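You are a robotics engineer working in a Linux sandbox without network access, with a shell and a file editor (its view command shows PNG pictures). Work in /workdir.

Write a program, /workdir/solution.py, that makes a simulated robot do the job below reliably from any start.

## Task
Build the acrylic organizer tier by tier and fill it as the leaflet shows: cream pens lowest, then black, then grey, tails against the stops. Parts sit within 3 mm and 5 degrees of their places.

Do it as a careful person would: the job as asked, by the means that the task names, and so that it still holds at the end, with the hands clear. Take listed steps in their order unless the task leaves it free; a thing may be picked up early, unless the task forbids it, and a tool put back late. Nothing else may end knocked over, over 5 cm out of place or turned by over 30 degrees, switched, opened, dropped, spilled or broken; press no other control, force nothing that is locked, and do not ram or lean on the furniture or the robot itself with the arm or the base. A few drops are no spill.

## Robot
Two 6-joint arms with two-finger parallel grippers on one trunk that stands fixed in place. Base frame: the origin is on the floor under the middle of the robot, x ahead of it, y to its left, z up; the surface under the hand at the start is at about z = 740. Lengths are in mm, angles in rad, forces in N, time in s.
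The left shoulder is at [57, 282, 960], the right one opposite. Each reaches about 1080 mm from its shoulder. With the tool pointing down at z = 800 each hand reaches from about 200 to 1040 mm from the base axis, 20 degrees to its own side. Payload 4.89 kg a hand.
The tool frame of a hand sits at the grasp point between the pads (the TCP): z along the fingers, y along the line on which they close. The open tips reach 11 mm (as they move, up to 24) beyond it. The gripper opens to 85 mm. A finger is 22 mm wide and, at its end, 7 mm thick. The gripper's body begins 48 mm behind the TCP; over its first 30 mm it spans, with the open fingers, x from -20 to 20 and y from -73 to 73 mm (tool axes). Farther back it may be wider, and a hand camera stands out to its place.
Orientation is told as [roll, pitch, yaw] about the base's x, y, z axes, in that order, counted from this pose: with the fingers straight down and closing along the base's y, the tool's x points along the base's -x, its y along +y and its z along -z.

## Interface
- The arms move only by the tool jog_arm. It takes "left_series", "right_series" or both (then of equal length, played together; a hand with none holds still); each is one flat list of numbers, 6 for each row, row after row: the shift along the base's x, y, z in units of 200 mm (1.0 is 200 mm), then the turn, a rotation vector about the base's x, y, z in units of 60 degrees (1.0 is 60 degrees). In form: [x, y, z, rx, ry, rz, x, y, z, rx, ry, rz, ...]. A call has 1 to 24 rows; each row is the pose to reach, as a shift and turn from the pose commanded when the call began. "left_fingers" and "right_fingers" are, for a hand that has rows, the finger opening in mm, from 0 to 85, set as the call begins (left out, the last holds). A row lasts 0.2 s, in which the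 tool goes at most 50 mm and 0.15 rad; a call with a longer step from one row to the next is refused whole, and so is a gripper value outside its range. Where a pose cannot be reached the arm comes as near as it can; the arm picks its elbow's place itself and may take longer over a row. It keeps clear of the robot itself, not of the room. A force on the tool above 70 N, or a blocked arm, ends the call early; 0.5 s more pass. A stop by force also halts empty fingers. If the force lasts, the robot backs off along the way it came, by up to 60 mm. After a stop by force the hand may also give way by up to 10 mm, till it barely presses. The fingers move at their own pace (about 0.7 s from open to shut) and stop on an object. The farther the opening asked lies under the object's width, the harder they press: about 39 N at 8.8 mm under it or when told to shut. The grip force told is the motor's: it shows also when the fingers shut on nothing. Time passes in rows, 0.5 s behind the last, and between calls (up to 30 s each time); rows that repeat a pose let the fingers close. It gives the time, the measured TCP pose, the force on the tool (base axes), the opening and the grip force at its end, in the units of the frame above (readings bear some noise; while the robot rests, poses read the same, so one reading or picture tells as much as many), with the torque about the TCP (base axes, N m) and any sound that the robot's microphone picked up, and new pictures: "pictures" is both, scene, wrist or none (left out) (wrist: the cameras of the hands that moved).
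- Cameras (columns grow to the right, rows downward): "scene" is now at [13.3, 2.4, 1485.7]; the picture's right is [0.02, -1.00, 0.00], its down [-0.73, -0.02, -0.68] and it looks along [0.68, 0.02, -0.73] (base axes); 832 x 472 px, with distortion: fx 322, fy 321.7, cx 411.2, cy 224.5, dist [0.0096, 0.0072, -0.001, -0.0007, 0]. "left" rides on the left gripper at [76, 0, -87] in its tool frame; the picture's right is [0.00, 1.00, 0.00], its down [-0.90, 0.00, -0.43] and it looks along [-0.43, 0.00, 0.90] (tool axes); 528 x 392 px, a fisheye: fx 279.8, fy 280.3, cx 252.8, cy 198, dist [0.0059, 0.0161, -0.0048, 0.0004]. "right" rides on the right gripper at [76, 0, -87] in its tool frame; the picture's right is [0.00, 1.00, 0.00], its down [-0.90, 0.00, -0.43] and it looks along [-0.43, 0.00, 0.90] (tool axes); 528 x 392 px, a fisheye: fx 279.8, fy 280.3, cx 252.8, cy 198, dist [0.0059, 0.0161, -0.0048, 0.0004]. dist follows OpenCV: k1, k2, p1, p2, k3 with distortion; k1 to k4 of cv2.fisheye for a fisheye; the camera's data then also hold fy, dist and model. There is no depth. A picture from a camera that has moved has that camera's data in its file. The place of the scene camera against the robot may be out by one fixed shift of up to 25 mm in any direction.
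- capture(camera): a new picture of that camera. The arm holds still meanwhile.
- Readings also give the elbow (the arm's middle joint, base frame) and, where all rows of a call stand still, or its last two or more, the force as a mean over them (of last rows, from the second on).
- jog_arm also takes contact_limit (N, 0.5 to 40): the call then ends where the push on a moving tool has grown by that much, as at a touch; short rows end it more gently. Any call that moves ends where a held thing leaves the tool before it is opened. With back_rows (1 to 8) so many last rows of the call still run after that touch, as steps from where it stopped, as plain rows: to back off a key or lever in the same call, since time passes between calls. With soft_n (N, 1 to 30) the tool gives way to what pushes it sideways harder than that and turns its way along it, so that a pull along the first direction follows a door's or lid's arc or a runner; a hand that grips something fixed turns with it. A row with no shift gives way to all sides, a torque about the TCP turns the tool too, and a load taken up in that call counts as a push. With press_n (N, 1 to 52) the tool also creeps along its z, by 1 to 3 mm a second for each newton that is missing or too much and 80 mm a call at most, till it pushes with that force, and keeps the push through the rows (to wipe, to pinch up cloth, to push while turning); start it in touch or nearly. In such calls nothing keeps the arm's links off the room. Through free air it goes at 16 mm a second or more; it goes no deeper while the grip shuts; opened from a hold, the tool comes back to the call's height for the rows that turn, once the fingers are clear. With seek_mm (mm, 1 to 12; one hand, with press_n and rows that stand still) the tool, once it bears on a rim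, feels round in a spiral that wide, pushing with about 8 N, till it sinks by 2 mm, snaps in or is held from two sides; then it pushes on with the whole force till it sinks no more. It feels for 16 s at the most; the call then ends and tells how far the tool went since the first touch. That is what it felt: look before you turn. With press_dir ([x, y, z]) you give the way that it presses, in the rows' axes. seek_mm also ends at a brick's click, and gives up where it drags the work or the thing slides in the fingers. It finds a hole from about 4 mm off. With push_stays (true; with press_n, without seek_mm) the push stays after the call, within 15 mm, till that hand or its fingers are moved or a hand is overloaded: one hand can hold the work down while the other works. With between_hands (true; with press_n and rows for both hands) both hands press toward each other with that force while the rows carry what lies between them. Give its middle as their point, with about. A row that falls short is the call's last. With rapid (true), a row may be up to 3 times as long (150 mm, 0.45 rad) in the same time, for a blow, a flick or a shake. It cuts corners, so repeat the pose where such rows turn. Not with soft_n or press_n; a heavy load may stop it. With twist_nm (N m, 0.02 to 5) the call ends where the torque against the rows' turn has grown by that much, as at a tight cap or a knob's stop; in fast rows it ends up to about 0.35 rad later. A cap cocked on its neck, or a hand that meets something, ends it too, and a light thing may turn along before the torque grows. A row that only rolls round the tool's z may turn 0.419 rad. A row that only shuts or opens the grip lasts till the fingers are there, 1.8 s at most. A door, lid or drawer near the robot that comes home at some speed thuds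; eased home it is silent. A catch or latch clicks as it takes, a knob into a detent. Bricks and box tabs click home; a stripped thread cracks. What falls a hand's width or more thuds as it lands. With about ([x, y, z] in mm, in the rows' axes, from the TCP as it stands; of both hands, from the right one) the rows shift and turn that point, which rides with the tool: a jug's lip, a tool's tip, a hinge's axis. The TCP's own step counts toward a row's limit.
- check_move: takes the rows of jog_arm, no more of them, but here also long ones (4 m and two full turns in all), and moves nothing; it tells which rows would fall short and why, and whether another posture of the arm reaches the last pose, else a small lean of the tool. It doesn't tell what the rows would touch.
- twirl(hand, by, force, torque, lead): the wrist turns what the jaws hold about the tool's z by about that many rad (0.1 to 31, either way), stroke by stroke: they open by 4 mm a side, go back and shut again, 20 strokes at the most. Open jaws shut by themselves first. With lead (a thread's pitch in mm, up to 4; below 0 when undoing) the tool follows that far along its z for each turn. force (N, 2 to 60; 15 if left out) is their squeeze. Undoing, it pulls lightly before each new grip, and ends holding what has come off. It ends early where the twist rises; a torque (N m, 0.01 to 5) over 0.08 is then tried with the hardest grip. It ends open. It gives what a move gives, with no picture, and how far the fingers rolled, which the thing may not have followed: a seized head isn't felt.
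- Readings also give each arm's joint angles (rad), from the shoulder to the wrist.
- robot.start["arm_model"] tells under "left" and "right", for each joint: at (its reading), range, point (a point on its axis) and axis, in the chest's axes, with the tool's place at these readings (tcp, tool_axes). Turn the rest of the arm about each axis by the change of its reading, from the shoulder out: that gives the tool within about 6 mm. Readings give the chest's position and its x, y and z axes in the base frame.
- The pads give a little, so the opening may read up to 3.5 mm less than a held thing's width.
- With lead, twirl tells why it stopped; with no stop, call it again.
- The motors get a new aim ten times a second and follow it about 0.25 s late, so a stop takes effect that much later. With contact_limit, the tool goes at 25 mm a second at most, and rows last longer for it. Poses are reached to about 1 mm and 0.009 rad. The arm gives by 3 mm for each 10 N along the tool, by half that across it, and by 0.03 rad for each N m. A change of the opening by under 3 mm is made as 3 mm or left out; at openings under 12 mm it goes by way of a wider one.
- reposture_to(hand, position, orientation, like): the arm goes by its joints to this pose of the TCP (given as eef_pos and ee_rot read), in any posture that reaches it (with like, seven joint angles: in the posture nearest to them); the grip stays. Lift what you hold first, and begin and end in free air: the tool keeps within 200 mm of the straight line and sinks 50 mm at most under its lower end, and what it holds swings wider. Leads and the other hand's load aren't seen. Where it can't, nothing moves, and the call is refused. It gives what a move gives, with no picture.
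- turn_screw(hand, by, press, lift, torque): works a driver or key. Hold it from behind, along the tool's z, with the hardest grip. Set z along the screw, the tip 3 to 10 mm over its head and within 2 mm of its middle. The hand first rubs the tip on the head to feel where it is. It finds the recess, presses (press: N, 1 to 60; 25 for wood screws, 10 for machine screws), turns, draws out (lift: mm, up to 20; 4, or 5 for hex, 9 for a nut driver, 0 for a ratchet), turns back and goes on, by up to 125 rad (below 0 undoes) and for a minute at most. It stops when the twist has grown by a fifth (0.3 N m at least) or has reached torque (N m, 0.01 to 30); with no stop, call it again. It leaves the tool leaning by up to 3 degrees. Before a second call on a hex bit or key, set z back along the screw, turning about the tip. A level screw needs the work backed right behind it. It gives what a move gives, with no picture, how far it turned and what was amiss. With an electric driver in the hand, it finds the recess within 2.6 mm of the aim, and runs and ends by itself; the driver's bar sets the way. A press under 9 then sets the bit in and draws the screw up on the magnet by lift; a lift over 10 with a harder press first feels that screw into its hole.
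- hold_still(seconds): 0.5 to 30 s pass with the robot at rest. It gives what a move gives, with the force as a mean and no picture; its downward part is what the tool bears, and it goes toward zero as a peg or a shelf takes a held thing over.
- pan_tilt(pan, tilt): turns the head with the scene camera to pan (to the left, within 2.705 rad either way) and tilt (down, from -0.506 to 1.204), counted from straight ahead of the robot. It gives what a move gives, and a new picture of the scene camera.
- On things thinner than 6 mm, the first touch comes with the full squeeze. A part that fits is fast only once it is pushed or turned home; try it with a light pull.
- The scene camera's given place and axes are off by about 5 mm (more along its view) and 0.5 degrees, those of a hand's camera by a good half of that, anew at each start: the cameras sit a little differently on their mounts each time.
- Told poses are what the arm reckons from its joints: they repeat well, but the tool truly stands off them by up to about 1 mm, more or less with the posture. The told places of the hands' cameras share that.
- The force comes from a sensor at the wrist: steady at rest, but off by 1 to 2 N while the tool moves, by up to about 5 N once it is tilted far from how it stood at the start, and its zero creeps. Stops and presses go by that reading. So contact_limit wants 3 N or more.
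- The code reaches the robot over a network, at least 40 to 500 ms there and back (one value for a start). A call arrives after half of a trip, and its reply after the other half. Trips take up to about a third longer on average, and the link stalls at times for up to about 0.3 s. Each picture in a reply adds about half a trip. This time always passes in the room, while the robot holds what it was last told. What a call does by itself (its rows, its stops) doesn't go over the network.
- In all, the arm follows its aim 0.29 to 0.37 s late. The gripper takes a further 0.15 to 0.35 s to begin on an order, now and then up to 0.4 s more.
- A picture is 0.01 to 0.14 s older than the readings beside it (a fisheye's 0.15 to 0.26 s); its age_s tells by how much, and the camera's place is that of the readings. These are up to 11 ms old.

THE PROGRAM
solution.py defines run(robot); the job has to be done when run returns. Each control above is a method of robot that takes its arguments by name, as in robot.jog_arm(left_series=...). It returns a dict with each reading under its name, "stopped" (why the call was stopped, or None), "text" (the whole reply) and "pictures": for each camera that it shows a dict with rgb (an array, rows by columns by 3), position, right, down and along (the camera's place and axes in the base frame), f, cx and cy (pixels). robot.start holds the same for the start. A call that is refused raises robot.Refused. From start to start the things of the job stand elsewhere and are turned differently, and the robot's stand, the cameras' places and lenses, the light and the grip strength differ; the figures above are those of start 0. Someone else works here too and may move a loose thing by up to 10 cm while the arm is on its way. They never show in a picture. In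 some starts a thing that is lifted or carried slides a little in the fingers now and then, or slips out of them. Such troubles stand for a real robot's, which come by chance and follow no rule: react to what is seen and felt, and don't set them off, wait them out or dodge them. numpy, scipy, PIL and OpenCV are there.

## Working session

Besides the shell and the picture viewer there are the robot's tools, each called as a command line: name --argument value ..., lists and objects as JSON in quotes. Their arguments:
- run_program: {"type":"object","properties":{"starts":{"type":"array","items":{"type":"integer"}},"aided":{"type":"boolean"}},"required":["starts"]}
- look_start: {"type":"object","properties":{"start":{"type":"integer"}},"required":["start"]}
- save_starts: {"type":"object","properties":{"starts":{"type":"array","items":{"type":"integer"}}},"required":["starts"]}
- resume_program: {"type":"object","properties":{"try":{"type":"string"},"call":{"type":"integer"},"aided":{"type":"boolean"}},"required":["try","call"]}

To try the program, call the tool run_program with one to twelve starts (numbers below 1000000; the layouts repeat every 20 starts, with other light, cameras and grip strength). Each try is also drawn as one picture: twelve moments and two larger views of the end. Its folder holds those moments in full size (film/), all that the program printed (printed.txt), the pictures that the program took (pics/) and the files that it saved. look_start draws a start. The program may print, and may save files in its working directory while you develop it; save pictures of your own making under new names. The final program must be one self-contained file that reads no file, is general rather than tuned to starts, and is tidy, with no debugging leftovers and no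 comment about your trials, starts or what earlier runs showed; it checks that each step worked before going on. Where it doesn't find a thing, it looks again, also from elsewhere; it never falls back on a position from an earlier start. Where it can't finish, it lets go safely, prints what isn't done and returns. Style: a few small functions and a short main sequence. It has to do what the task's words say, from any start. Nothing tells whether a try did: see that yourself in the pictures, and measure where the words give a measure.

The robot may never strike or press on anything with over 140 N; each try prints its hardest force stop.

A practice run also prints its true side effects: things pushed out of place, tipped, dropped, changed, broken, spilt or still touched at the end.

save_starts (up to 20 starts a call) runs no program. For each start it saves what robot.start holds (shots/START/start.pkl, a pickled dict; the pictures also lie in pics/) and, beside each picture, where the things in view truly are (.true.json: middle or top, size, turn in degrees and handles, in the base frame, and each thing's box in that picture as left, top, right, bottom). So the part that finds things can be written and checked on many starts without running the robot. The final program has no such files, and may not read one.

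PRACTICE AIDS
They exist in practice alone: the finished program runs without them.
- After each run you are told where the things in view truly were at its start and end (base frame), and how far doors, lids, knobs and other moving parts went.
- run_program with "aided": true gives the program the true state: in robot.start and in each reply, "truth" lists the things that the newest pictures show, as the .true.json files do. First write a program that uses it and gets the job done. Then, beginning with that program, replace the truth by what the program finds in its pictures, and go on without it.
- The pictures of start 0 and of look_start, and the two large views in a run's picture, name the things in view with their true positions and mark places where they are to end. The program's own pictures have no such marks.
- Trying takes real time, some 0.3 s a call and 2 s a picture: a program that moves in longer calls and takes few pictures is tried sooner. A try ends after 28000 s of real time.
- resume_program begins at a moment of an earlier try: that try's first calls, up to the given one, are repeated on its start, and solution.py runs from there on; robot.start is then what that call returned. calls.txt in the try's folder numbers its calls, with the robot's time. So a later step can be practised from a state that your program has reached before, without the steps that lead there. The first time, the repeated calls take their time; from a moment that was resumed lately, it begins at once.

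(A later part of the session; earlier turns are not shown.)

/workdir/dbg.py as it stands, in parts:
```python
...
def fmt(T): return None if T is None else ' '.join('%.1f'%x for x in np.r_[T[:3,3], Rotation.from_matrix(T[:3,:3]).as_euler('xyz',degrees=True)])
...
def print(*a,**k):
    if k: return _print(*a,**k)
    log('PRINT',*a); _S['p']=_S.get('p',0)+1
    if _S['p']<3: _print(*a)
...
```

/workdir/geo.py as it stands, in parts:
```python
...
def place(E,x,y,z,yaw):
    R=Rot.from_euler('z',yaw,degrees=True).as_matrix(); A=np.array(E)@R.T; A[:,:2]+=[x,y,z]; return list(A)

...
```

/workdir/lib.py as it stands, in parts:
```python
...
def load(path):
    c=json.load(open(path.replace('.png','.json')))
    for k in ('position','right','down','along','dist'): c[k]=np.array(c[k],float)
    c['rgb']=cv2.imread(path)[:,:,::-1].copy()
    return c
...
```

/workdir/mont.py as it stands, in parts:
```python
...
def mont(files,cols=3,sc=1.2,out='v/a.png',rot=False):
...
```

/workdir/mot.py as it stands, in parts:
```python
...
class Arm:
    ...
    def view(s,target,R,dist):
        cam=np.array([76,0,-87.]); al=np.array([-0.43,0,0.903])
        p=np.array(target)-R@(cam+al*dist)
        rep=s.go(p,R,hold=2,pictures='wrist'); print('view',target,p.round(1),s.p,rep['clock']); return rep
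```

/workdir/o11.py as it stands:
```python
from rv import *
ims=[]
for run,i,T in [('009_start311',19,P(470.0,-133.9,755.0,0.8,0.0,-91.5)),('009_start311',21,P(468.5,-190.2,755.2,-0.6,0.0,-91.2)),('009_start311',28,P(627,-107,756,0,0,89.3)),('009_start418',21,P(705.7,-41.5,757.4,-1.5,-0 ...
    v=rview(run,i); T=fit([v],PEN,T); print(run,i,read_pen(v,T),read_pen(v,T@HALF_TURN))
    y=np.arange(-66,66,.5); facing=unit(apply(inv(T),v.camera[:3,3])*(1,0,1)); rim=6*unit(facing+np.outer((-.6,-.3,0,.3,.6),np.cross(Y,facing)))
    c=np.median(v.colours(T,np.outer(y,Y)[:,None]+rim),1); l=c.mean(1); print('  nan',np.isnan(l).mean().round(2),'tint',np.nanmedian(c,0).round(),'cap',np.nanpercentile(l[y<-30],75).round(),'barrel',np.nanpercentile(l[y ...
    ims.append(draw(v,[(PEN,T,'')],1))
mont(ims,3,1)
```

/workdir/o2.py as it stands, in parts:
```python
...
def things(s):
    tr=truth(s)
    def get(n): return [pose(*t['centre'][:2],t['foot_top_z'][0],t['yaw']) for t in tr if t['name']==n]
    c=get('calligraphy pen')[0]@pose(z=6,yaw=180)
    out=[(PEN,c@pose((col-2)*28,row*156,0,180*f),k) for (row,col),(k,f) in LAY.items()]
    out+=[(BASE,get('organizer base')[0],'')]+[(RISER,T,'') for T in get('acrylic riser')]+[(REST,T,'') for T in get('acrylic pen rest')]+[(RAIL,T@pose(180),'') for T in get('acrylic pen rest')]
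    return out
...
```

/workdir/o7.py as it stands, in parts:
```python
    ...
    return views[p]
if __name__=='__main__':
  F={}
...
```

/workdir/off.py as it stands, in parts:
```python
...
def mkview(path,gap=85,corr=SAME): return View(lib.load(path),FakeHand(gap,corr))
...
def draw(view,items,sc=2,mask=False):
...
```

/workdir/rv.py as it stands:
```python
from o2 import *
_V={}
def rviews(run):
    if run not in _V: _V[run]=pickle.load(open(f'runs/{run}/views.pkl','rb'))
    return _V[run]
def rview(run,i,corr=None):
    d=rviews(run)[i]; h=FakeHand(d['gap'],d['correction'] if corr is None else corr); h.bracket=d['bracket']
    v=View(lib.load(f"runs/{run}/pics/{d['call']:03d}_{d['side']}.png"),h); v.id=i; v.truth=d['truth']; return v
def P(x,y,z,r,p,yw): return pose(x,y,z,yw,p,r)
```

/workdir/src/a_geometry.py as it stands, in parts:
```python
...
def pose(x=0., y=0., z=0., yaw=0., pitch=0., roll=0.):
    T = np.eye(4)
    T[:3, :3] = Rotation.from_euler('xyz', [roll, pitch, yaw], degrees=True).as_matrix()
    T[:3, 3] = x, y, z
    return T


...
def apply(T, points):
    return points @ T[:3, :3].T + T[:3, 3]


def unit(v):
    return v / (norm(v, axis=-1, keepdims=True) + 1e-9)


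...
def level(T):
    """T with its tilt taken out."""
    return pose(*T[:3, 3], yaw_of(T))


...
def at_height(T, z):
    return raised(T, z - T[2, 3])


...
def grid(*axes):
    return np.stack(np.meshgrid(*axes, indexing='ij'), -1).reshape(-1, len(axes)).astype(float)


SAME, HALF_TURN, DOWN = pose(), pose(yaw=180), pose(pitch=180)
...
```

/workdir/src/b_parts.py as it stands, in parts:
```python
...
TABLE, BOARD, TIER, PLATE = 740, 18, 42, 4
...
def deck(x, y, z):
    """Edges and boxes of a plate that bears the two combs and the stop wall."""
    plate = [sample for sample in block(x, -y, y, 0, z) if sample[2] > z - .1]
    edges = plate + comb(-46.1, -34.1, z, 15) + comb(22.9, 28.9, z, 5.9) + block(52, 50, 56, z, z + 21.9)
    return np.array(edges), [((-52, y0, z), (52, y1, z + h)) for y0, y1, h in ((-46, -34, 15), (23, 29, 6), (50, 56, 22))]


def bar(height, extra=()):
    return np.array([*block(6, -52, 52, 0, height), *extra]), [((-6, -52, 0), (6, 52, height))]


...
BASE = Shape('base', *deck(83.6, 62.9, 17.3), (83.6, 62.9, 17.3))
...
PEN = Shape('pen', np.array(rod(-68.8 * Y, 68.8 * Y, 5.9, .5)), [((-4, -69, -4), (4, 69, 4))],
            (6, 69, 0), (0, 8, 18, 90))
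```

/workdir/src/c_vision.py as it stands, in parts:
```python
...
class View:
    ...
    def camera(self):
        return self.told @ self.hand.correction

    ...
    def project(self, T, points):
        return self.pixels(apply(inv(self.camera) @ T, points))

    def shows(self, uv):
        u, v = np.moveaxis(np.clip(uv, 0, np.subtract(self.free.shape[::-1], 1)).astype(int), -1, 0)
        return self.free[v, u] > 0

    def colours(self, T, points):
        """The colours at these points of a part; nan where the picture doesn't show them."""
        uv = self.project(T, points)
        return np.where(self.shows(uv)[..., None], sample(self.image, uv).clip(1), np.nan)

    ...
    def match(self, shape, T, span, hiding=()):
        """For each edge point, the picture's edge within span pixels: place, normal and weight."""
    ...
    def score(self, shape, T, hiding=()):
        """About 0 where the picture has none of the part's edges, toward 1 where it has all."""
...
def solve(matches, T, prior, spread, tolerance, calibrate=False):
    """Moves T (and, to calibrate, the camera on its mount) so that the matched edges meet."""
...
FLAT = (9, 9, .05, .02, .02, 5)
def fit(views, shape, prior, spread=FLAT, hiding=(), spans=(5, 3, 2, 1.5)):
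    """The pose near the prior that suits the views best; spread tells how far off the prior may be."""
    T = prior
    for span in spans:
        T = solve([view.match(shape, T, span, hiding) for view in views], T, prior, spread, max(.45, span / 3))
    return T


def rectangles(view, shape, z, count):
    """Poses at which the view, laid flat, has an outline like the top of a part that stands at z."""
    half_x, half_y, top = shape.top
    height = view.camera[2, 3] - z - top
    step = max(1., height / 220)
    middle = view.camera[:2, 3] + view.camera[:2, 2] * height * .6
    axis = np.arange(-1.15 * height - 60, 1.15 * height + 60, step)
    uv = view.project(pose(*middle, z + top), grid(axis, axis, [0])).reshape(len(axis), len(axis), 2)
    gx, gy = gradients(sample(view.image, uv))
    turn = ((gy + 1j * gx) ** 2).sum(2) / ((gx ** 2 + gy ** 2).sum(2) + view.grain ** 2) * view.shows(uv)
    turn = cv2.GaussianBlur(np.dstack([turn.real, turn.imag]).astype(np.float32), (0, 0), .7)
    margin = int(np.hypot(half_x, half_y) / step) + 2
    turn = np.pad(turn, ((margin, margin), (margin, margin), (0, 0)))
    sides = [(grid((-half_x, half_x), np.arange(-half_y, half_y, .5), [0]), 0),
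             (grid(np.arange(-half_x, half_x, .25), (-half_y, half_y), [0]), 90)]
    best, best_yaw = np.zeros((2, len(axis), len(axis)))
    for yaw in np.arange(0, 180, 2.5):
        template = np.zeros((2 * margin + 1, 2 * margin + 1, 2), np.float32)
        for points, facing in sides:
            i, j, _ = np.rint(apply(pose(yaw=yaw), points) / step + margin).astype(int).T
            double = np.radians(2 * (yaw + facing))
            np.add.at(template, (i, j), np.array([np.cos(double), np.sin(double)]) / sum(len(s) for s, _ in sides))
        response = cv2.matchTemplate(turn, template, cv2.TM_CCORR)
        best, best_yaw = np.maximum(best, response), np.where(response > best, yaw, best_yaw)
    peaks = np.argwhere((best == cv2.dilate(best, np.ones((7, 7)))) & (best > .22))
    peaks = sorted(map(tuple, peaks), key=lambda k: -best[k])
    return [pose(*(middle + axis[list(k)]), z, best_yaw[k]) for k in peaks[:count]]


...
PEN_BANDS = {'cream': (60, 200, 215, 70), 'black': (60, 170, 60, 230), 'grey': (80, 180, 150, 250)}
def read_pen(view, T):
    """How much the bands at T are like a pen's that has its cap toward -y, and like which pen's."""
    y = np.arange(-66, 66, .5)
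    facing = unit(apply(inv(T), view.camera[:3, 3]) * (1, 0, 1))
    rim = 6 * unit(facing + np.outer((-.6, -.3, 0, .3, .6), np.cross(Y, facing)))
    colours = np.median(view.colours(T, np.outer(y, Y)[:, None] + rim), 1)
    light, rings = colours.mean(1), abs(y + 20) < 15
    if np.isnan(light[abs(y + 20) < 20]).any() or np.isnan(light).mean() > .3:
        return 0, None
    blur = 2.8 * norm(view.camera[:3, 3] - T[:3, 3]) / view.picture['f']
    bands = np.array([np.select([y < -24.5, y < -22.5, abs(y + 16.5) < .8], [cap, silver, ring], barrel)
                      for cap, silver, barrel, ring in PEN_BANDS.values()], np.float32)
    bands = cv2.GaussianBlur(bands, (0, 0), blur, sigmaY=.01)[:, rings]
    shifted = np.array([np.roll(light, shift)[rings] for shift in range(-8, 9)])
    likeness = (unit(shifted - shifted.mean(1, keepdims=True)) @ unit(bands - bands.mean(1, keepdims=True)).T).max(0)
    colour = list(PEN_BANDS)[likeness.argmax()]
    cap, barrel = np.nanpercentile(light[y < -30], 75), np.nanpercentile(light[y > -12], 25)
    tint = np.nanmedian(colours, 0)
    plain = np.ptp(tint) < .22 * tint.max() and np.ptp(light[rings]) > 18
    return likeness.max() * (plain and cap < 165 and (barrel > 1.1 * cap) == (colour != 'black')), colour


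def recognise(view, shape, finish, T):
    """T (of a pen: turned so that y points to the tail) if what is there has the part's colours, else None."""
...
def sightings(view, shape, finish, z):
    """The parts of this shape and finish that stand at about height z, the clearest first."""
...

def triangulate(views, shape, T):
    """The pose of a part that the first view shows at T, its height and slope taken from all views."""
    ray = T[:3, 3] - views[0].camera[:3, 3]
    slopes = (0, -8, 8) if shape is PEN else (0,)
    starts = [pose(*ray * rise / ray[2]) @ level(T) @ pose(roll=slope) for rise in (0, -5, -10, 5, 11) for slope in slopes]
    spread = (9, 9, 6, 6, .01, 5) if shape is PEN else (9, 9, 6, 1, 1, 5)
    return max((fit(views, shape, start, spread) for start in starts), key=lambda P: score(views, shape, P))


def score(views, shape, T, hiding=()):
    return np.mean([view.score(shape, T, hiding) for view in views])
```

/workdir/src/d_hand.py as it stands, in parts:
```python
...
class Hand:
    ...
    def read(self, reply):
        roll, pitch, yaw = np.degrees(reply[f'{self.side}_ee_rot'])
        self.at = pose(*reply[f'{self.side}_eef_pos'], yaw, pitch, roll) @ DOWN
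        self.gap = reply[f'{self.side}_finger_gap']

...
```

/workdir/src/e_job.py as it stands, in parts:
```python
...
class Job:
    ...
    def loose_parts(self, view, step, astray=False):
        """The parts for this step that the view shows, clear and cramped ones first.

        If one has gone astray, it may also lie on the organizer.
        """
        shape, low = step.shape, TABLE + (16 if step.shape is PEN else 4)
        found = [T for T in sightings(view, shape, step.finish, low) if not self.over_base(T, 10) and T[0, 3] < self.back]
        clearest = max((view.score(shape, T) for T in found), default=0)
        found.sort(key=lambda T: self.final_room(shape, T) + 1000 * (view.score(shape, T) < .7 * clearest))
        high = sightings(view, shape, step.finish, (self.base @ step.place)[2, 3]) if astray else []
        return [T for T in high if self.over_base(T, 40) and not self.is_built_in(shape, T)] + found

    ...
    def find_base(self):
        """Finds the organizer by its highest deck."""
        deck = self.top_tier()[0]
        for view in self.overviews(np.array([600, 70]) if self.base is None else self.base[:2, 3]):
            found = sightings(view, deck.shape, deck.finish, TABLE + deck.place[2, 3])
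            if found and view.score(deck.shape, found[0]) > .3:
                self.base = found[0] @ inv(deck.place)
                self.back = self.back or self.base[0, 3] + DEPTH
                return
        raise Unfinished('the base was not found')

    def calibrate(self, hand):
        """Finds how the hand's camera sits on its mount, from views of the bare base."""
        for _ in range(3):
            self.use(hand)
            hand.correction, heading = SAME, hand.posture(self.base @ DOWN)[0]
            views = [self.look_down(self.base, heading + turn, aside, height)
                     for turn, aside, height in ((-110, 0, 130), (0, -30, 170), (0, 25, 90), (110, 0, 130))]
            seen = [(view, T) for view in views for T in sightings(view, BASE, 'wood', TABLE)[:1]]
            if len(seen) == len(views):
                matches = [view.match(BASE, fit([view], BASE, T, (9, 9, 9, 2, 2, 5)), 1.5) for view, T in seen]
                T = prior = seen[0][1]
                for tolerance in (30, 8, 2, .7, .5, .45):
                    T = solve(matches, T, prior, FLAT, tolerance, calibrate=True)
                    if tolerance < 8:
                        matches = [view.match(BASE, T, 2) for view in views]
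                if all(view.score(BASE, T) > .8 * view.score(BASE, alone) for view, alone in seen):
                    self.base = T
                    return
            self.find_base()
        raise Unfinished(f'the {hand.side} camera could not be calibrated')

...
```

View /workdir/v/a.png

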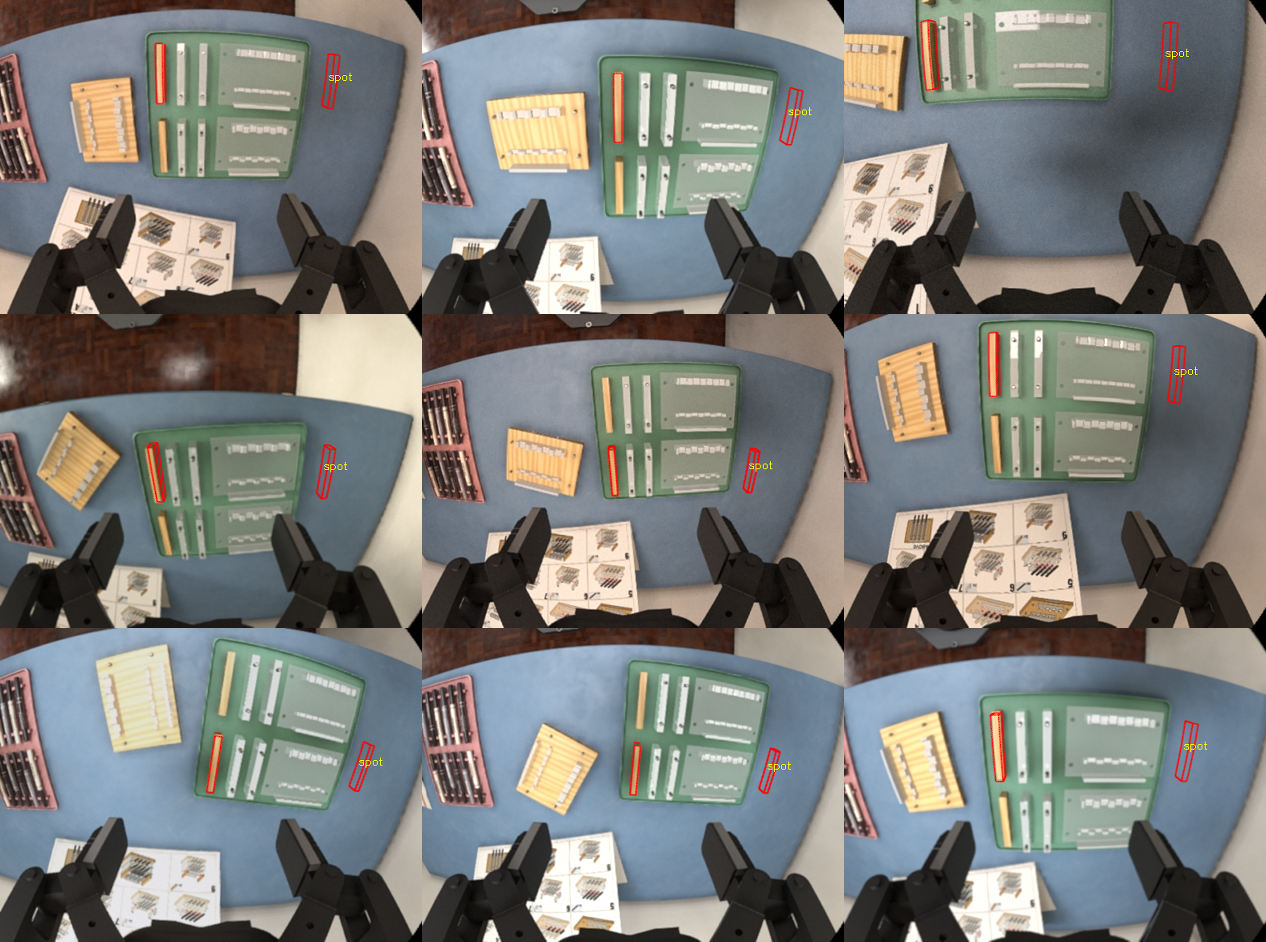

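```bash
cd /workdir && ls runs/009_start311/pics | grep png | tr '\n' ' '; python3 -c "
import pickle; print([(d['call'],d['side'][0]) for d in pickle.load(open('runs/009_start311/views.pkl','rb'))])"; sed -n 45,56p runs/009_start311/calls.txt | cut -c1-200; ls runs/008_start104/pics | grep -c png
```

```text
000_left.png 000_right.png 000_scene.png 003_left.png 006_left.png 008_left.png 011_left.png 013_left.png 019_right.png 021_right.png 024_right.png 026_right.png 029_right.png 032_right.png 034_right.png 037_right.png 041_right.png 045_right.png 047_right.png 050_right.png 052_right.png 056_right.png 060_right.png 063_right.png 067_right.png 073_left.png 075_left.png 078_left.png 080_left.png 084_right.png 086_right.png 088_right.png 093_left.png 095_left.png 098_left.png 101_left.png 106_left.png 111_left.png 121_left.png 123_left.png 127_right.png [(3, 'l'), (5, 'l'), (7, 'l'), (9, 'l'), (11, 'l'), (15, 'r'), (17, 'r'), (19, 'r'), (21, 'r'), (23, 'r'), (25, 'r'), (27, 'r'), (29, 'r'), (32, 'r'), (35, 'r'), (37, 'r'), (39, 'r'), (41, 'r'), (44, 'r'), (47, 'r'), (50, 'r'), (53, 'r'), (58, 'l'), (60, 'l'), (62, 'l'), (64, 'l'), (67, 'r'), (69, 'r'), (71, 'r'), (75, 'l'), (77, 'l'), (79, 'l'), (82, 'l'), (86, 'l'), (91, 'l'), (99, 'l'), (101, 'l'), (105, 'r')]
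45 113.5 s jog_arm
46 115.3 s jog_arm
47 115.3 s capture
48 116.5 s jog_arm
49 118.0 s jog_arm
50 118.1 s capture
51 121.1 s jog_arm
52 122.8 s jog_arm
53 122.9 s capture
54 125.0 s jog_arm
55 130.1 s jog_arm
56 131.4 s jog_arm
223
```

```bash
cd /workdir && python3 - <<'EOF'
s=open('rv.py').read()
s=s.replace('''lib.load(f"runs/{run}/pics/{d['call']:03d}_{d['side']}.png")''','''lib.load(sorted([f for f in glob.glob(f'runs/{run}/pics/*.png') if '/000_' not in f],key=lambda f:int(f.split('/')[-1].split('_')[0]))[i])''')
open('rv.py','w').write(s)
EOF
python3 o11.py
```

```text
009_start311 19 (np.float32(0.0), 'cream') (np.float32(0.0), 'cream')
  nan 0.0 tint [156. 137. 120.] cap 46.0 barrel 134.0 [ 47  47  35  94 132 165 208 206 210 209 218 180  82 126 215 206 201 201
 204 199]
009_start311 21 (np.float32(0.0), 'cream') (np.float32(0.0), 'cream')
  nan 0.0 tint [175. 154. 133.] cap 53.0 barrel 150.0 [ 57  60  59  54 121 159 219 239 239 239 240 242 178  64 209 240 236 236
 235 233]
009_start311 28 (np.float32(0.0), 'cream') (np.float32(0.0), 'cream')
  nan 0.0 tint [174. 155. 131.] cap 40.0 barrel 153.0 [ 40  41  39  36  52 111 137 169 180 182 185 192 187  86  68 186 193 189
 188 186]
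009_start418 21 (np.float32(0.0), 'cream') (np.float32(0.0), 'black')
  nan 0.0 tint [190. 170. 145.] cap 40.0 barrel 185.0 [ 36  39  37  36  71 121 133 155 156 156 163 165 128  35 117 167 159 158
 159 162]
009_start418 22 (np.float32(0.0), 'cream') (np.float32(0.0), 'cream')
  nan 0.0 tint [146. 132. 109.] cap 42.0 barrel 128.0 [ 40  36  36  37  34  94 110 168 197 196 199 202 200 104  64 198 197 193
 188 190]
009_start200 28 (np.float32(0.0), 'cream') (np.float32(0.0), 'black')
  nan 0.0 tint [167. 155. 126.] cap 44.0 barrel 161.0 [ 35  35  35  31  60 112 123 129 131 135 138 142 131  53  72 145 143 140
 138 139]
```

View /workdir/v/a.png

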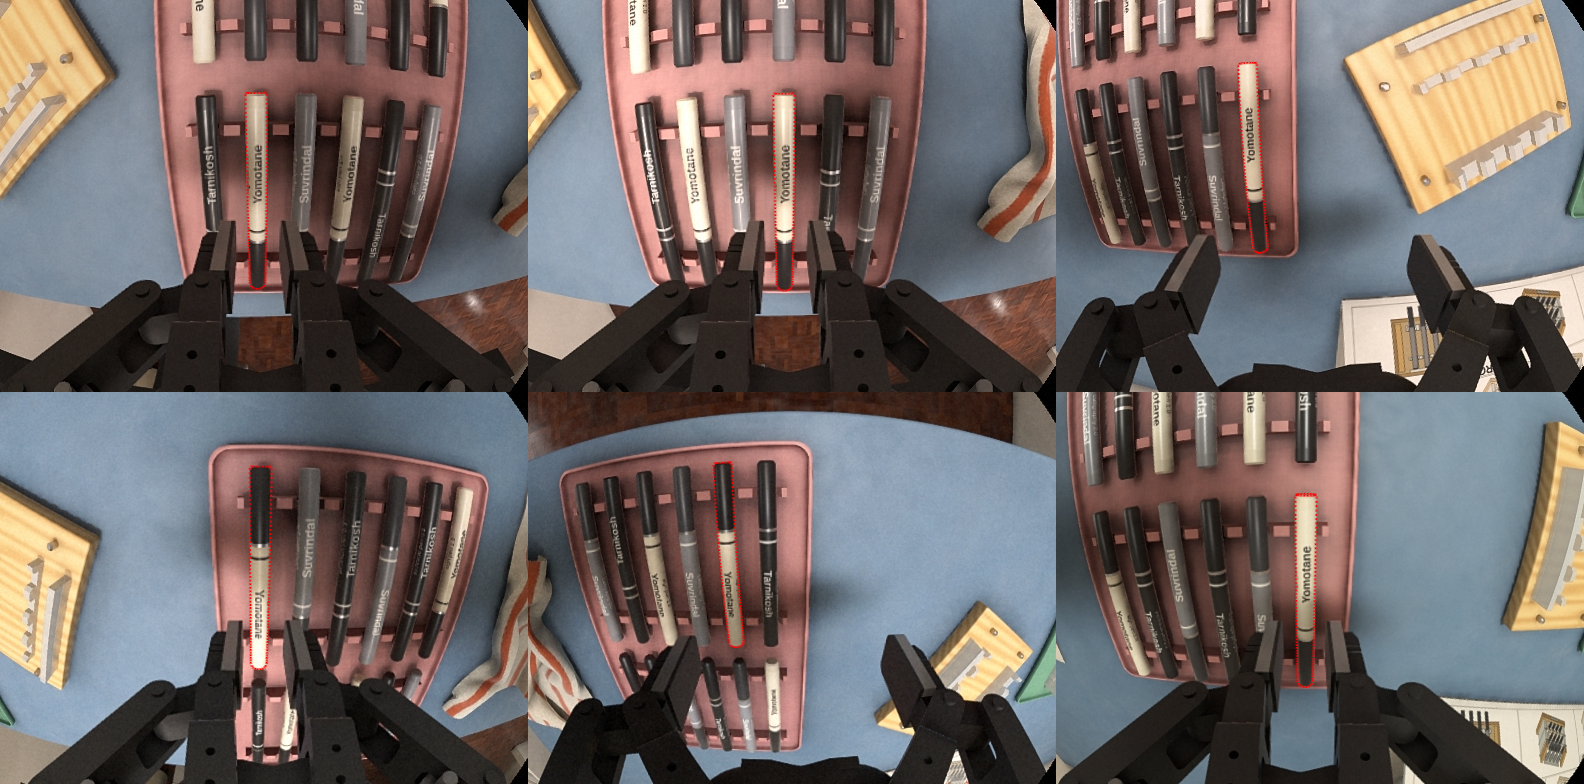

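```bash
cd /workdir && cat > o12.py <<'EOF'
from rv import *
run='009_start526'; ims=[]
B=pose(568,161,740,-90)
for i in range(1,5):
    v=rview(run,i,SAME); S=sightings(v,BASE,'wood',TABLE); print(i,[(fmt(T),round(v.score(BASE,T),2)) for T in S])
    R=rectangles(v,BASE,740,10); print('   rect',[fmt(T)[:2]+fmt(T)[5:] for T in R[:3]])
    T=fit([v],BASE,B,(9,9,9,2,2,5),spans=(7,5,3,2,1.5)); print('   free',fmt(T),v.score(BASE,T), np.nanmedian(v.colours(T,grid(np.linspace(-.6,.6,5)*83,np.linspace(-.9,.9,15)*62,[17])),0))
    ims.append(draw(v,[(BASE,T,'') for T in S[:1]],1))
mont(ims,2,1.2)
EOF
python3 o12.py
```

```text
1 []
   rect [[571.04, 169.89, 90.0], [571.04, 158.89, 90.0], [571.04, 175.89, 90.0]]
   free [566.52, 160.84, 729.8, 0.12, 0.19, -89.64] 0.7631549013938336 [171.37314 150.30067 113.23974]
2 [([568.34, 169.02, 740.0, -0.0, -0.0, -89.63], 0.3)]
   rect [[568.2, 156.82, 90.0], [568.2, 163.3, 90.0], [568.2, 168.7, 90.0]]
   free [569.16, 161.53, 734.21, 0.89, 1.61, -89.52] 0.5016286517596449 [183.38123 164.95291 126.43918]
3 []
   rect [[569.66, 168.81, 90.0], [569.66, 156.81, 90.0], [565.66, 169.81, 92.5]]
   free [569.84, 159.62, 735.38, 1.62, -1.77, -89.66] 0.44133388014020974 [191.881   165.54852 138.05032]
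4 [([565.68, 163.39, 739.99, -0.0, -0.0, -89.92], 0.35)]
   rect [[571.77, 162.7, 90.0], [571.77, 155.7, 90.0], [564.77, 162.7, 90.0]]
   free [568.38, 163.21, 729.74, -0.01, -0.11, -89.67] 0.7589017193138871 [182.16977 159.51335 122.47589]
```

View /workdir/v/a.png

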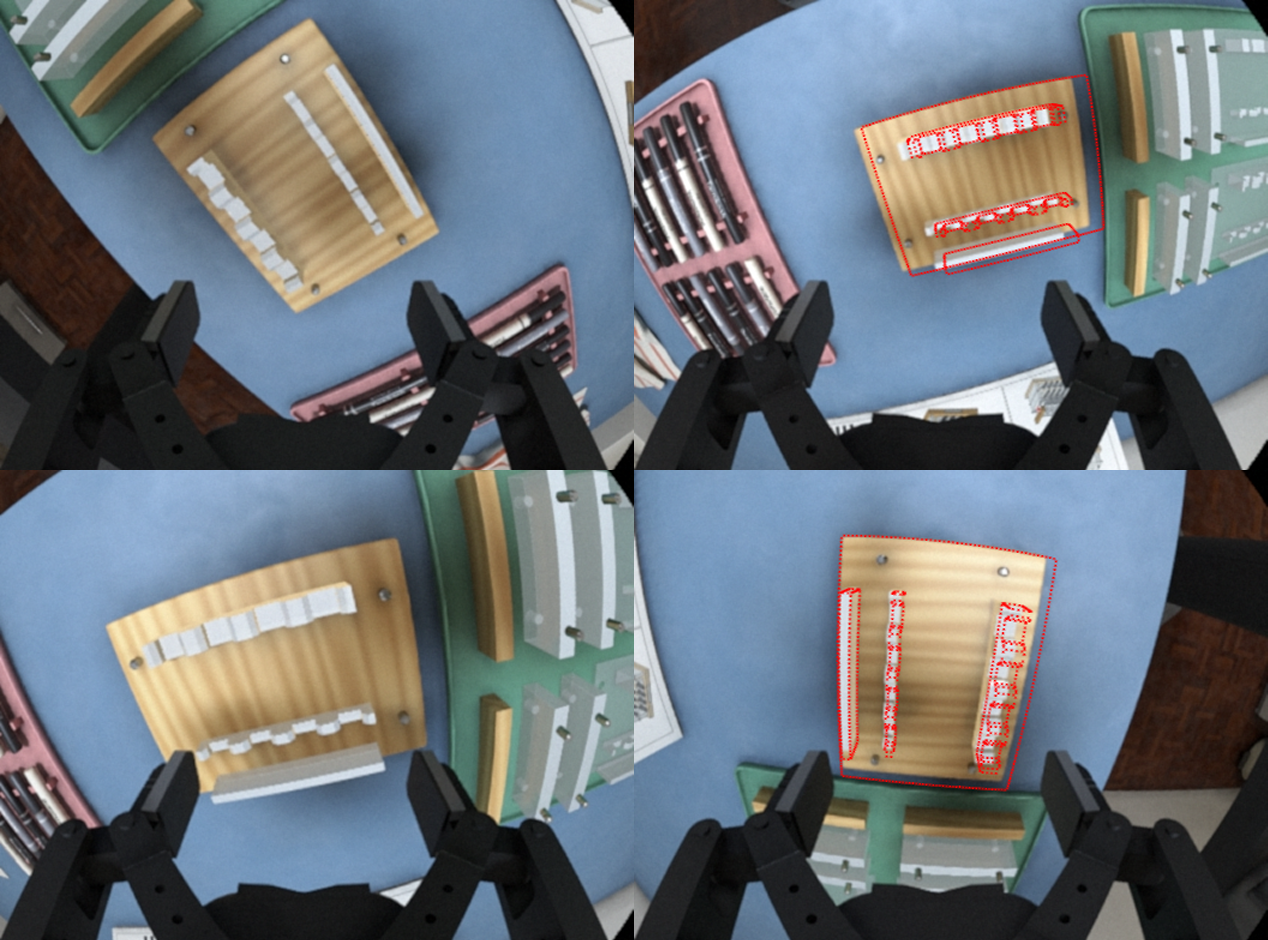

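```bash
cd /workdir && python3 - <<'EOF'
p='src/c_vision.py'; s=open(p).read()
s=s.replace('''    tint = np.nanmedian(colours, 0)
    plain = np.ptp(tint) < .22 * tint.max() and np.ptp(light[rings]) > 18
''','''    tint, pinkness = np.nanmedian(colours, 0), colours @ (1, -2, 1) / (colours.sum(1) + 60)
    plain = (np.ptp(tint) < .33 * tint.max() and np.ptp(light[rings]) > 18
             and np.ptp(np.nanpercentile(pinkness, (4, 96))) < .09)
''')
s=s.replace('''def triangulate(''','''def clearest(view, shape, finish, z):
    """The clearest such part at any height near z, as a camera that is off on its mount needs it; or None."""
    found = [fit([view], shape, T, (9, 9, 9, 2, 2, 5))
             for rise in range(-12, 13, 6) for T in sightings(view, shape, finish, z + rise)[:1]]
    return max((T for T in found if view.score(shape, T) > .35), key=lambda T: view.score(shape, T), default=None)


def triangulate(''')
open(p,'w').write(s)
p='src/e_job.py'; s=open(p).read()
s=s.replace('''            found = sightings(view, deck.shape, deck.finish, TABLE + deck.place[2, 3])
            if found and view.score(deck.shape, found[0]) > .3:
                self.base = found[0] @ inv(deck.place)
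''','''            T = clearest(view, deck.shape, deck.finish, TABLE + deck.place[2, 3])
            if T is not None:
                self.base = at_height(level(T), TABLE)
''')
s=s.replace('''            seen = [(view, T) for view in views for T in sightings(view, BASE, 'wood', TABLE)[:1]]
            if len(seen) == len(views):
                matches = [view.match(BASE, fit([view], BASE, T, (9, 9, 9, 2, 2, 5)), 1.5) for view, T in seen]
                T = prior = seen[0][1]
''','''            seen = [clearest(view, BASE, 'wood', TABLE) for view in views]
            if all(T is not None for T in seen):
                matches = [view.match(BASE, T, 1.5) for view, T in zip(views, seen)]
                scores = [view.score(BASE, T) for view, T in zip(views, seen)]
                T = prior = at_height(level(seen[0]), TABLE)
''')
s=s.replace("if all(view.score(BASE, T) > .8 * view.score(BASE, alone) for view, alone in seen):","if all(view.score(BASE, T) > .8 * alone for view, alone in zip(views, scores)):")
s=s.replace("clearest = max((view.score(shape, T) for T in found), default=0)","best = max((view.score(shape, T) for T in found), default=0)").replace("< .7 * clearest))","< .7 * best))")
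open(p,'w').write(s)
EOF
cat > o13.py <<'EOF'
from rv import *
run='009_start526'
V=[rview(run,i,SAME) for i in range(1,5)]; h=V[0].hand
for v in V: v.hand=h
t=time.time(); seen=[clearest(v,BASE,'wood',TABLE) for v in V]; print(time.time()-t,[(fmt(T),round(v.score(BASE,T),2)) for v,T in zip(V,seen)])
matches=[v.match(BASE,T,1.5) for v,T in zip(V,seen)]; T=prior=at_height(level(seen[0]),TABLE)
for tol in (30,8,2,.7,.5,.45):
    T=solve(matches,T,prior,FLAT,tol,calibrate=True)
    if tol<8: matches=[v.match(BASE,T,2) for v in V]
print(fmt(T),fmt(h.correction),[v.score(BASE,T) for v in V])
EOF
python3 o13.py
cat > o14.py <<'EOF'
from rv import *
from multiprocessing import Pool
import core_hack if False else None
EOF
cat > o14.py <<'EOF'
from rv import *
from multiprocessing import Pool
def one(a):
    run,i=a; s=int(run.split('start')[1])%20; v=rview(run,i); pens=[(T,k) for sh,T,k in things(s) if sh is PEN]
    out=[]; S=[]
    for g in rectangles(v,PEN,756,60):
        T=fit([v],PEN,g,spans=(3,2,1.5))
        for c in PEN_BANDS:
            Q=recognise(v,PEN,c,T)
            if Q is not None and v.score(PEN,Q)>.28: S.append((v.score(PEN,Q),c,Q))
    kept=[]
    for sc,c,T in sorted(S,key=lambda x:-x[0]):
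        if not any(c==c2 and (abs(apply(inv(o),T[:3,3]))[:2]<(11,74)).all() for _,c2,o in kept): kept.append((sc,c,T))
    h=int(v.camera[2,3]-756)
    for sc,c,T in kept:
        if not any(k==c and norm((T-Q)[:2,3])<7 and T[:3,1]@Q[:3,1]>0 for Q,k in pens): out.append(('FALSE',run[-3:],i,h,c,int(T[0,3]),int(T[1,3]),round(sc,2)))
    for Q,k in pens:
        if v.shows(v.project(Q,grid([-6,6],np.arange(-72,73,8),[0]))).all() and norm((Q-v.camera)[:2,3])<h*1.0 and (k!='cream' or any(t['name']=='sign pen' and norm(np.subtract(t['centre'][:2],Q[:2,3]))<5 for t in v.truth)):
            ok=any(k==c and norm((T-Q)[:2,3])<7 and T[:3,1]@Q[:3,1]>0 for sc,c,T in kept)
            out.append(('ok' if ok else 'MISS',run[-3:],i,h,k,int(Q[0,3]),int(Q[1,3])))
    return out
if __name__=='__main__':
    J=[('009_start200',i) for i in (9,22,25,26,27,28,31,32)]+[('009_start311',i) for i in (9,16,17,18,19,20,21,25,28,31,32)]+[('009_start418',i) for i in (17,20,21,22,23,24,25,28)]+[('008_start104',i) for i in (12,15,16,21,22,23,28,29,30)]
    with Pool(2) as p: R=sum(p.map(one,J),[])
    print(sum(r[0]=='ok' for r in R),'ok'); 
    for r in R:
        if r[0]!='ok': print(*r,end=' | ')
EOF
time python3 o14.py
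```

```text
44.35338544845581 [([566.51, 160.84, 729.79, 0.11, 0.19, -89.64], 0.76), ([568.93, 160.51, 729.61, -0.42, -0.13, -89.68], 0.73), ([569.33, 160.6, 729.93, -0.09, -0.04, -89.67], 0.82), ([568.38, 163.22, 729.73, -0.02, -0.11, -89.67], 0.76)]
[567.92, 161.63, 740.0, 0.0, 0.0, -89.75] [0.27, 2.38, -9.92, -0.17, 0.09, 0.12] [0.7655007347118742, 0.7358966757645892, 0.819315556399298, 0.7575129451040115]
127 ok
MISS 200 9 329 black 606 -160 | FALSE 200 22 329 grey 761 -168 0.5 | MISS 200 22 329 black 606 -160 | MISS 200 22 329 cream 607 -188 | MISS 200 22 329 cream 761 -154 | FALSE 200 25 180 cream 598 -146 0.39 | MISS 200 25 180 black 609 -271 | FALSE 200 27 180 cream 766 -226 0.3 | MISS 200 31 180 black 609 -271 | MISS 311 9 328 black 470 -105 | MISS 311 9 328 black 469 -216 | MISS 311 16 328 black 470 -105 | MISS 311 16 328 black 469 -216 | MISS 311 17 398 black 469 -216 | MISS 311 17 398 black 625 -163 | MISS 311 17 398 black 624 -219 | MISS 311 18 179 black 470 -105 | MISS 311 18 179 black 469 -216 | MISS 311 20 179 black 470 -105 | FALSE 311 21 157 cream 473 -112 0.4 | FALSE 311 28 179 grey 529 -255 0.29 | MISS 311 28 179 grey 625 -191 | FALSE 311 31 175 cream 594 -177 0.38 | FALSE 311 31 175 cream 627 -150 0.33 | FALSE 311 31 175 cream 628 -121 0.32 | FALSE 311 31 175 cream 625 -258 0.29 | FALSE 311 32 153 cream 626 -148 0.54 | MISS 418 17 330 black 549 -39 | MISS 418 17 330 black 549 -151 | MISS 418 17 330 black 705 -95 | MISS 418 20 183 black 705 -151 | MISS 418 21 160 black 705 -151 | MISS 418 23 160 cream 705 -39 | MISS 418 23 160 black 705 -151 | FALSE 418 24 182 black 705 -98 0.45 | FALSE 418 28 401 black 707 -158 0.48 | MISS 418 28 401 black 549 -151 | MISS 418 28 401 black 705 -95 | MISS 418 28 401 black 705 -151 | FALSE 104 12 329 cream 557 -371 0.33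 | MISS 104 12 329 black 406 -241 | MISS 104 12 329 black 405 -352 | FALSE 104 16 158 cream 397 -365 0.6 | FALSE 104 16 158 cream 393 -394 0.39 | FALSE 104 21 329 cream 430 -8 0.56 | FALSE 104 21 329 grey 435 -1 0.36 | FALSE 104 21 329 cream 552 -384 0.29 | MISS 104 21 329 cream 560 -383 | MISS 104 22 179 black 560 -355 | FALSE 104 23 158 cream 562 -339 0.53 | FALSE 104 23 158 cream 557 -368 0.51 | FALSE 104 28 329 cream 419 -10 0.62 | FALSE 104 28 329 cream 442 -26 0.59 | FALSE 104 29 180 cream 393 -392 0.61 | FALSE 104 29 180 black 392 -69 0.28 | 
real	0m52.395s
user	1m32.336s
sys	0m0.550s
```

```bash
cd /workdir && sed -i 's|step = max(1., height / 220)|step = max(1 if half_x < 10 else 2, height / 220)|' src/c_vision.py && python3 o13.py && cat > o15.py <<'EOF'
from rv import *
from multiprocessing import Pool
def prof(view,T):
    y=np.arange(-80,80,.5); facing=unit(apply(inv(T),view.camera[:3,3])*(1,0,1))
    rim=6*unit(facing+np.outer((-.6,-.3,0,.3,.6),np.cross(Y,facing)))
    return view.colours(T,np.outer(y,Y)[:,None]+rim)
def views():
    J=[('009_start200',i) for i in (9,22,25,26,27,28,31,32)]+[('009_start311',i) for i in (9,16,17,18,19,20,21,25,28,31,32)]+[('009_start418',i) for i in (17,20,21,22,23,24,25,28)]+[('008_start104',i) for i in (12,15,16)]
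    return J+[('shot',s) for s in range(20)]
def getv(a):
    if a[0]=='shot': return mkview(f'shots/{a[1]}/pics/000_right.png'),a[1]
    return rview(*a),int(a[0].split('start')[1])%20
def one(a):
    v,s=getv(a); pens=[(T,k) for sh,T,k in things(s) if sh is PEN]; out=[]; h=int(v.camera[2,3]-756); tol=7 if a[0]!='shot' else 12
    C=[fit([v],PEN,g,spans=(3,2,1.5)) for g in rectangles(v,PEN,756,60)]
    C=[(v.score(PEN,T),T) for T in C]
    for sc,T in C:
        if sc<.25: continue
        for P_ in (T,T@HALF_TURN):
            m=[(k,j) for j,(Q,k) in enumerate(pens) if norm((P_-Q)[:2,3])<tol and P_[:3,1]@Q[:3,1]>.99]
            out.append(dict(view=a,h=h,score=sc,T=P_,true=m[0] if m else None,prof=prof(v,P_),blur=2.8*norm(v.camera[:3,3]-T[:3,3])/v.picture['f'],rp=read_pen(v,P_)))
    vis=[(k,j) for j,(Q,k) in enumerate(pens) if v.shows(v.project(Q,grid([-6,6],np.arange(-72,73,8),[0]))).all() and norm((Q-v.camera)[:2,3])<h*1.0]
    return out,[(a,h,k,j) for k,j in vis]
if __name__=='__main__':
    with Pool(2) as p: R=p.map(one,views())
    pickle.dump((sum([r[0] for r in R],[]),sum([r[1] for r in R],[])),open('pc.pkl','wb'))
EOF
time python3 o15.py; cat > o16.py <<'EOF'
from rv import *
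C,V=pickle.load(open('pc.pkl','rb'))
y=np.arange(-80,80,.5); ins=abs(y)<66
best={}
for c in C:
    if c['true']:
        k=(c['view'],c['true'][1])
        if k not in best or c['score']>best[k]['score']: best[k]=c
for col in ('cream','black','grey'):
    vis=[x for x in V if x[2]==col]; got=[best[(a,j)] for a,h,k,j in vis if (a,j) in best]
    print(col,'visible',len(vis),'proposed',len(got),'recognised',sum(c['rp'][1]==col and c['rp'][0]>(.7 if col=='black' else .85) for c in got))
    pk=[];sat=[]
    for c in got:
        m=np.median(c['prof'],1)[ins]; p=m@(1,-2,1)/(m.sum(1)+60); pk.append([np.nanpercentile(p,4),np.nanmedian(p),np.nanpercentile(p,96)]); t=np.nanmedian(m,0); sat.append(np.ptp(t)/t.max())
    print('  pink lo/med/hi',np.round(np.percentile(pk,[0,5,50,95,100],axis=0).T,3).tolist(),'sat',np.round(np.percentile(sat,[50,95,100]),2))
    print('  fails',[(c['h'],round(float(c['rp'][0]),2),c['rp'][1]) for c in got if not(c['rp'][1]==col and c['rp'][0]>(.7 if col=='black' else .85))])
rows=[]
for col in ('cream','black','grey'):
    G=[c for c in best.values() if c['true'][0]==col and not(c['rp'][1]==col and c['rp'][0]>(.7 if col=='black' else .85)) and not np.isnan(c['prof'][ins]).any()]
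    rows+=G[:22]
F=[c for c in C if not c['true'] and c['rp'][0]>(.7 if c['rp'][1]=='black' else .85)]
print(len(F),'false')
def strip(L): return np.vstack([np.pad(np.nan_to_num(c['prof']).transpose(1,0,2)[:,:,::-1].clip(0,255).astype(np.uint8).repeat(2,0),((0,2),(0,0),(0,0))) for c in L])
mont([strip(rows[:40]),strip(F[:40])],2,2)
EOF
python3 o16.py
```

```text
12.820764064788818 [([566.51, 160.84, 729.8, 0.11, 0.19, -89.64], 0.76), ([568.93, 160.51, 729.61, -0.42, -0.13, -89.68], 0.73), ([569.33, 160.6, 729.93, -0.09, -0.04, -89.67], 0.82), ([568.38, 163.22, 729.73, -0.02, -0.11, -89.67], 0.76)]
[567.92, 161.63, 740.0, 0.0, 0.0, -89.75] [0.27, 2.38, -9.92, -0.17, 0.09, 0.13] [0.7655014393099976, 0.7358970608252757, 0.8192879603855309, 0.7575404460569781]
cream visible 114 proposed 113 recognised 108
  pink lo/med/hi [[-0.034, -0.033, -0.018, -0.006, 0.094], [-0.026, -0.024, -0.008, 0.002, 0.103], [-0.001, 0.005, 0.025, 0.062, 0.117]] sat [0.14 0.26 0.29]
  fails [(329, 0.0, 'cream'), (329, 0.0, 'cream'), (329, 0.0, 'cream'), (421, 0.0, 'cream'), (330, 0.0, 'cream')]
black visible 111 proposed 95 recognised 70
  pink lo/med/hi [[-0.025, -0.019, -0.002, 0.012, 0.02], [-0.008, -0.004, 0.012, 0.053, 0.088], [0.005, 0.008, 0.031, 0.094, 0.155]] sat [0.1  0.25 0.38]
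  fails [(328, 0.0, 'black'), (328, 0.0, 'black'), (398, 0.0, 'black'), (179, 0.0, 'black'), (179, 0.0, 'black'), (179, 0.0, 'black'), (330, 0.0, 'black'), (160, 0.0, 'black'), (401, 0.7, 'black'), (401, 0.55, 'black'), (345, 0.0, 'black'), (403, 0.0, 'black'), (345, 0.0, 'black'), (411, 0.0, 'black'), (421, 0.0, 'black'), (391, 0.0, 'black'), (413, 0.0, 'black'), (317, 0.0, 'black'), (317, 0.0, 'black'), (396, 0.0, 'black'), (330, 0.0, 'black'), (353, 0.0, 'black'), (403, 0.69, 'black'), (403, 0.0, 'black'), (356, 0.0, 'black')]
grey visible 106 proposed 105 recognised 99
  pink lo/med/hi [[-0.016, -0.013, 0.002, 0.011, 0.086], [-0.006, -0.003, 0.011, 0.026, 0.093], [0.003, 0.005, 0.026, 0.072, 0.127]] sat [0.07 0.16 0.25]
  fails [(179, 0.85, 'grey'), (153, 0.0, 'grey'), (401, 0.0, 'black'), (345, 0.0, 'black'), (373, 0.0, 'grey'), (403, 0.0, 'grey')]
34 false
real	0m52.356s
user	1m31.050s
sys	0m0.567s
```

View /workdir/v/a.png

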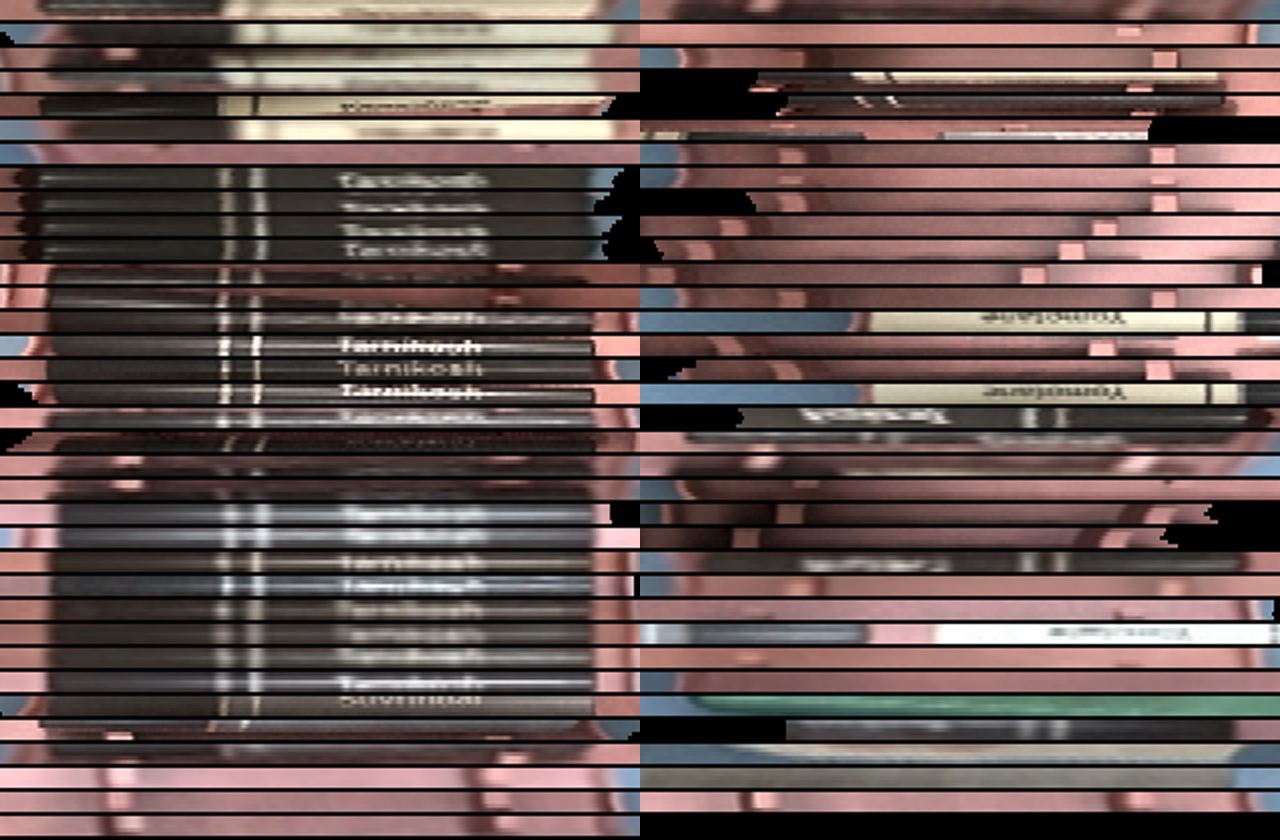

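```bash
cd /workdir && cat > o17.py <<'EOF'
from rv import *
C,V=pickle.load(open('pc.pkl','rb'))
y=np.arange(-80,80,.5); ins=(y>=-66)&(y<66); y=y[ins]
def feats(c):
    col=np.median(c['prof'],1)[ins]; light=col.mean(1); rings=abs(y+20)<15
    if np.isnan(light[abs(y+20)<20]).any() or np.isnan(light).mean()>.3: return None
    bands=np.array([np.select([y<-24.5,y<-22.5,abs(y+16.5)<.8],[cap,silver,ring],barrel) for cap,silver,barrel,ring in PEN_BANDS.values()],np.float32)
    bands=cv2.GaussianBlur(bands,(0,0),c['blur'],sigmaY=.01)[:,rings]
    sh=np.array([np.roll(light,s)[rings] for s in range(-8,9)])
    L=(unit(sh-sh.mean(1,keepdims=True))@unit(bands-bands.mean(1,keepdims=True)).T).max(0)
    cap=np.nanmedian(col[abs(y+35)<5],0); bar=np.nanmedian(col[abs(y+6)<5],0); p=col@(1,-2,1)/(col.sum(1)+60)
    capall=np.nanmedian(col[y<-30],0)
    return dict(L=L.max(),k=list(PEN_BANDS)[L.argmax()],ratio=bar.mean()/cap.mean(),cap=cap.mean(),pink=np.nanmedian(abs(p)),pink95=np.nanpercentile(abs(p),95),csat=np.ptp(capall)/(capall.max()+30),bsat=np.ptp(bar)/(bar.max()+30),amp=np.ptp(light[rings]))
best={}
for c in C:
    c['f']=feats(c)
    if c['true'] and c['f']:
        k=(c['view'],c['true'][1])
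        if k not in best or c['score']>best[k]['score']: best[k]=c
for col in PEN_BANDS:
    G=[c['f'] for c in best.values() if c['true'][0]==col and c['score']>.4]
    print(col,len(G),'kind ok',sum(f['k']==col for f in G))
    for n in ('L','ratio','cap','pink','pink95','csat','bsat','amp'): print('   ',n,np.round(np.percentile([f[n] for f in G if f['k']==col],[0,2,10,50,90,98,100]),3))
EOF
python3 o17.py
```

```text
cream 140 kind ok 138
    L [0.694 0.952 0.965 0.982 0.993 0.997 0.997]
    ratio [1.043 2.244 2.639 3.811 4.833 5.11  5.669]
    cap [ 26.469  29.941  40.333  59.057  88.773 107.63  125.767]
    pink [0.002 0.003 0.006 0.012 0.024 0.026 0.103]
    pink95 [0.011 0.015 0.019 0.028 0.042 0.081 0.117]
    csat [0.003 0.008 0.022 0.076 0.131 0.196 0.248]
    bsat [0.001 0.003 0.012 0.088 0.207 0.226 0.242]
    amp [  7.156 108.742 134.146 178.085 199.536 210.037 212.148]
black 118 kind ok 117
    L [0.553 0.709 0.777 0.865 0.905 0.937 0.955]
    ratio [0.659 0.743 0.826 0.996 1.293 1.416 1.526]
    cap [ 25.48   36.065  41.314  56.478  79.647 102.264 118.02 ]
    pink [0.003 0.004 0.005 0.012 0.026 0.068 0.088]
    pink95 [0.009 0.011 0.016 0.029 0.057 0.104 0.153]
    csat [0.006 0.013 0.026 0.076 0.132 0.186 0.229]
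    bsat [0.011 0.013 0.028 0.086 0.15  0.207 0.261]
    amp [ 29.811  60.46   81.363 117.601 166.254 185.283 194.249]
grey 125 kind ok 121
    L [0.847 0.879 0.934 0.975 0.99  0.996 0.997]
    ratio [1.045 1.497 1.625 1.935 2.289 2.394 3.06 ]
    cap [ 35.241  45.356  52.683  80.392 110.559 126.56  134.358]
    pink [0.001 0.002 0.004 0.009 0.018 0.026 0.093]
    pink95 [0.003 0.007 0.011 0.023 0.036 0.068 0.104]
    csat [0.01  0.02  0.028 0.055 0.103 0.151 0.211]
    bsat [0.006 0.013 0.021 0.048 0.1   0.124 0.212]
    amp [ 14.435  92.313 111.211 138.699 164.331 177.181 179.009]
```

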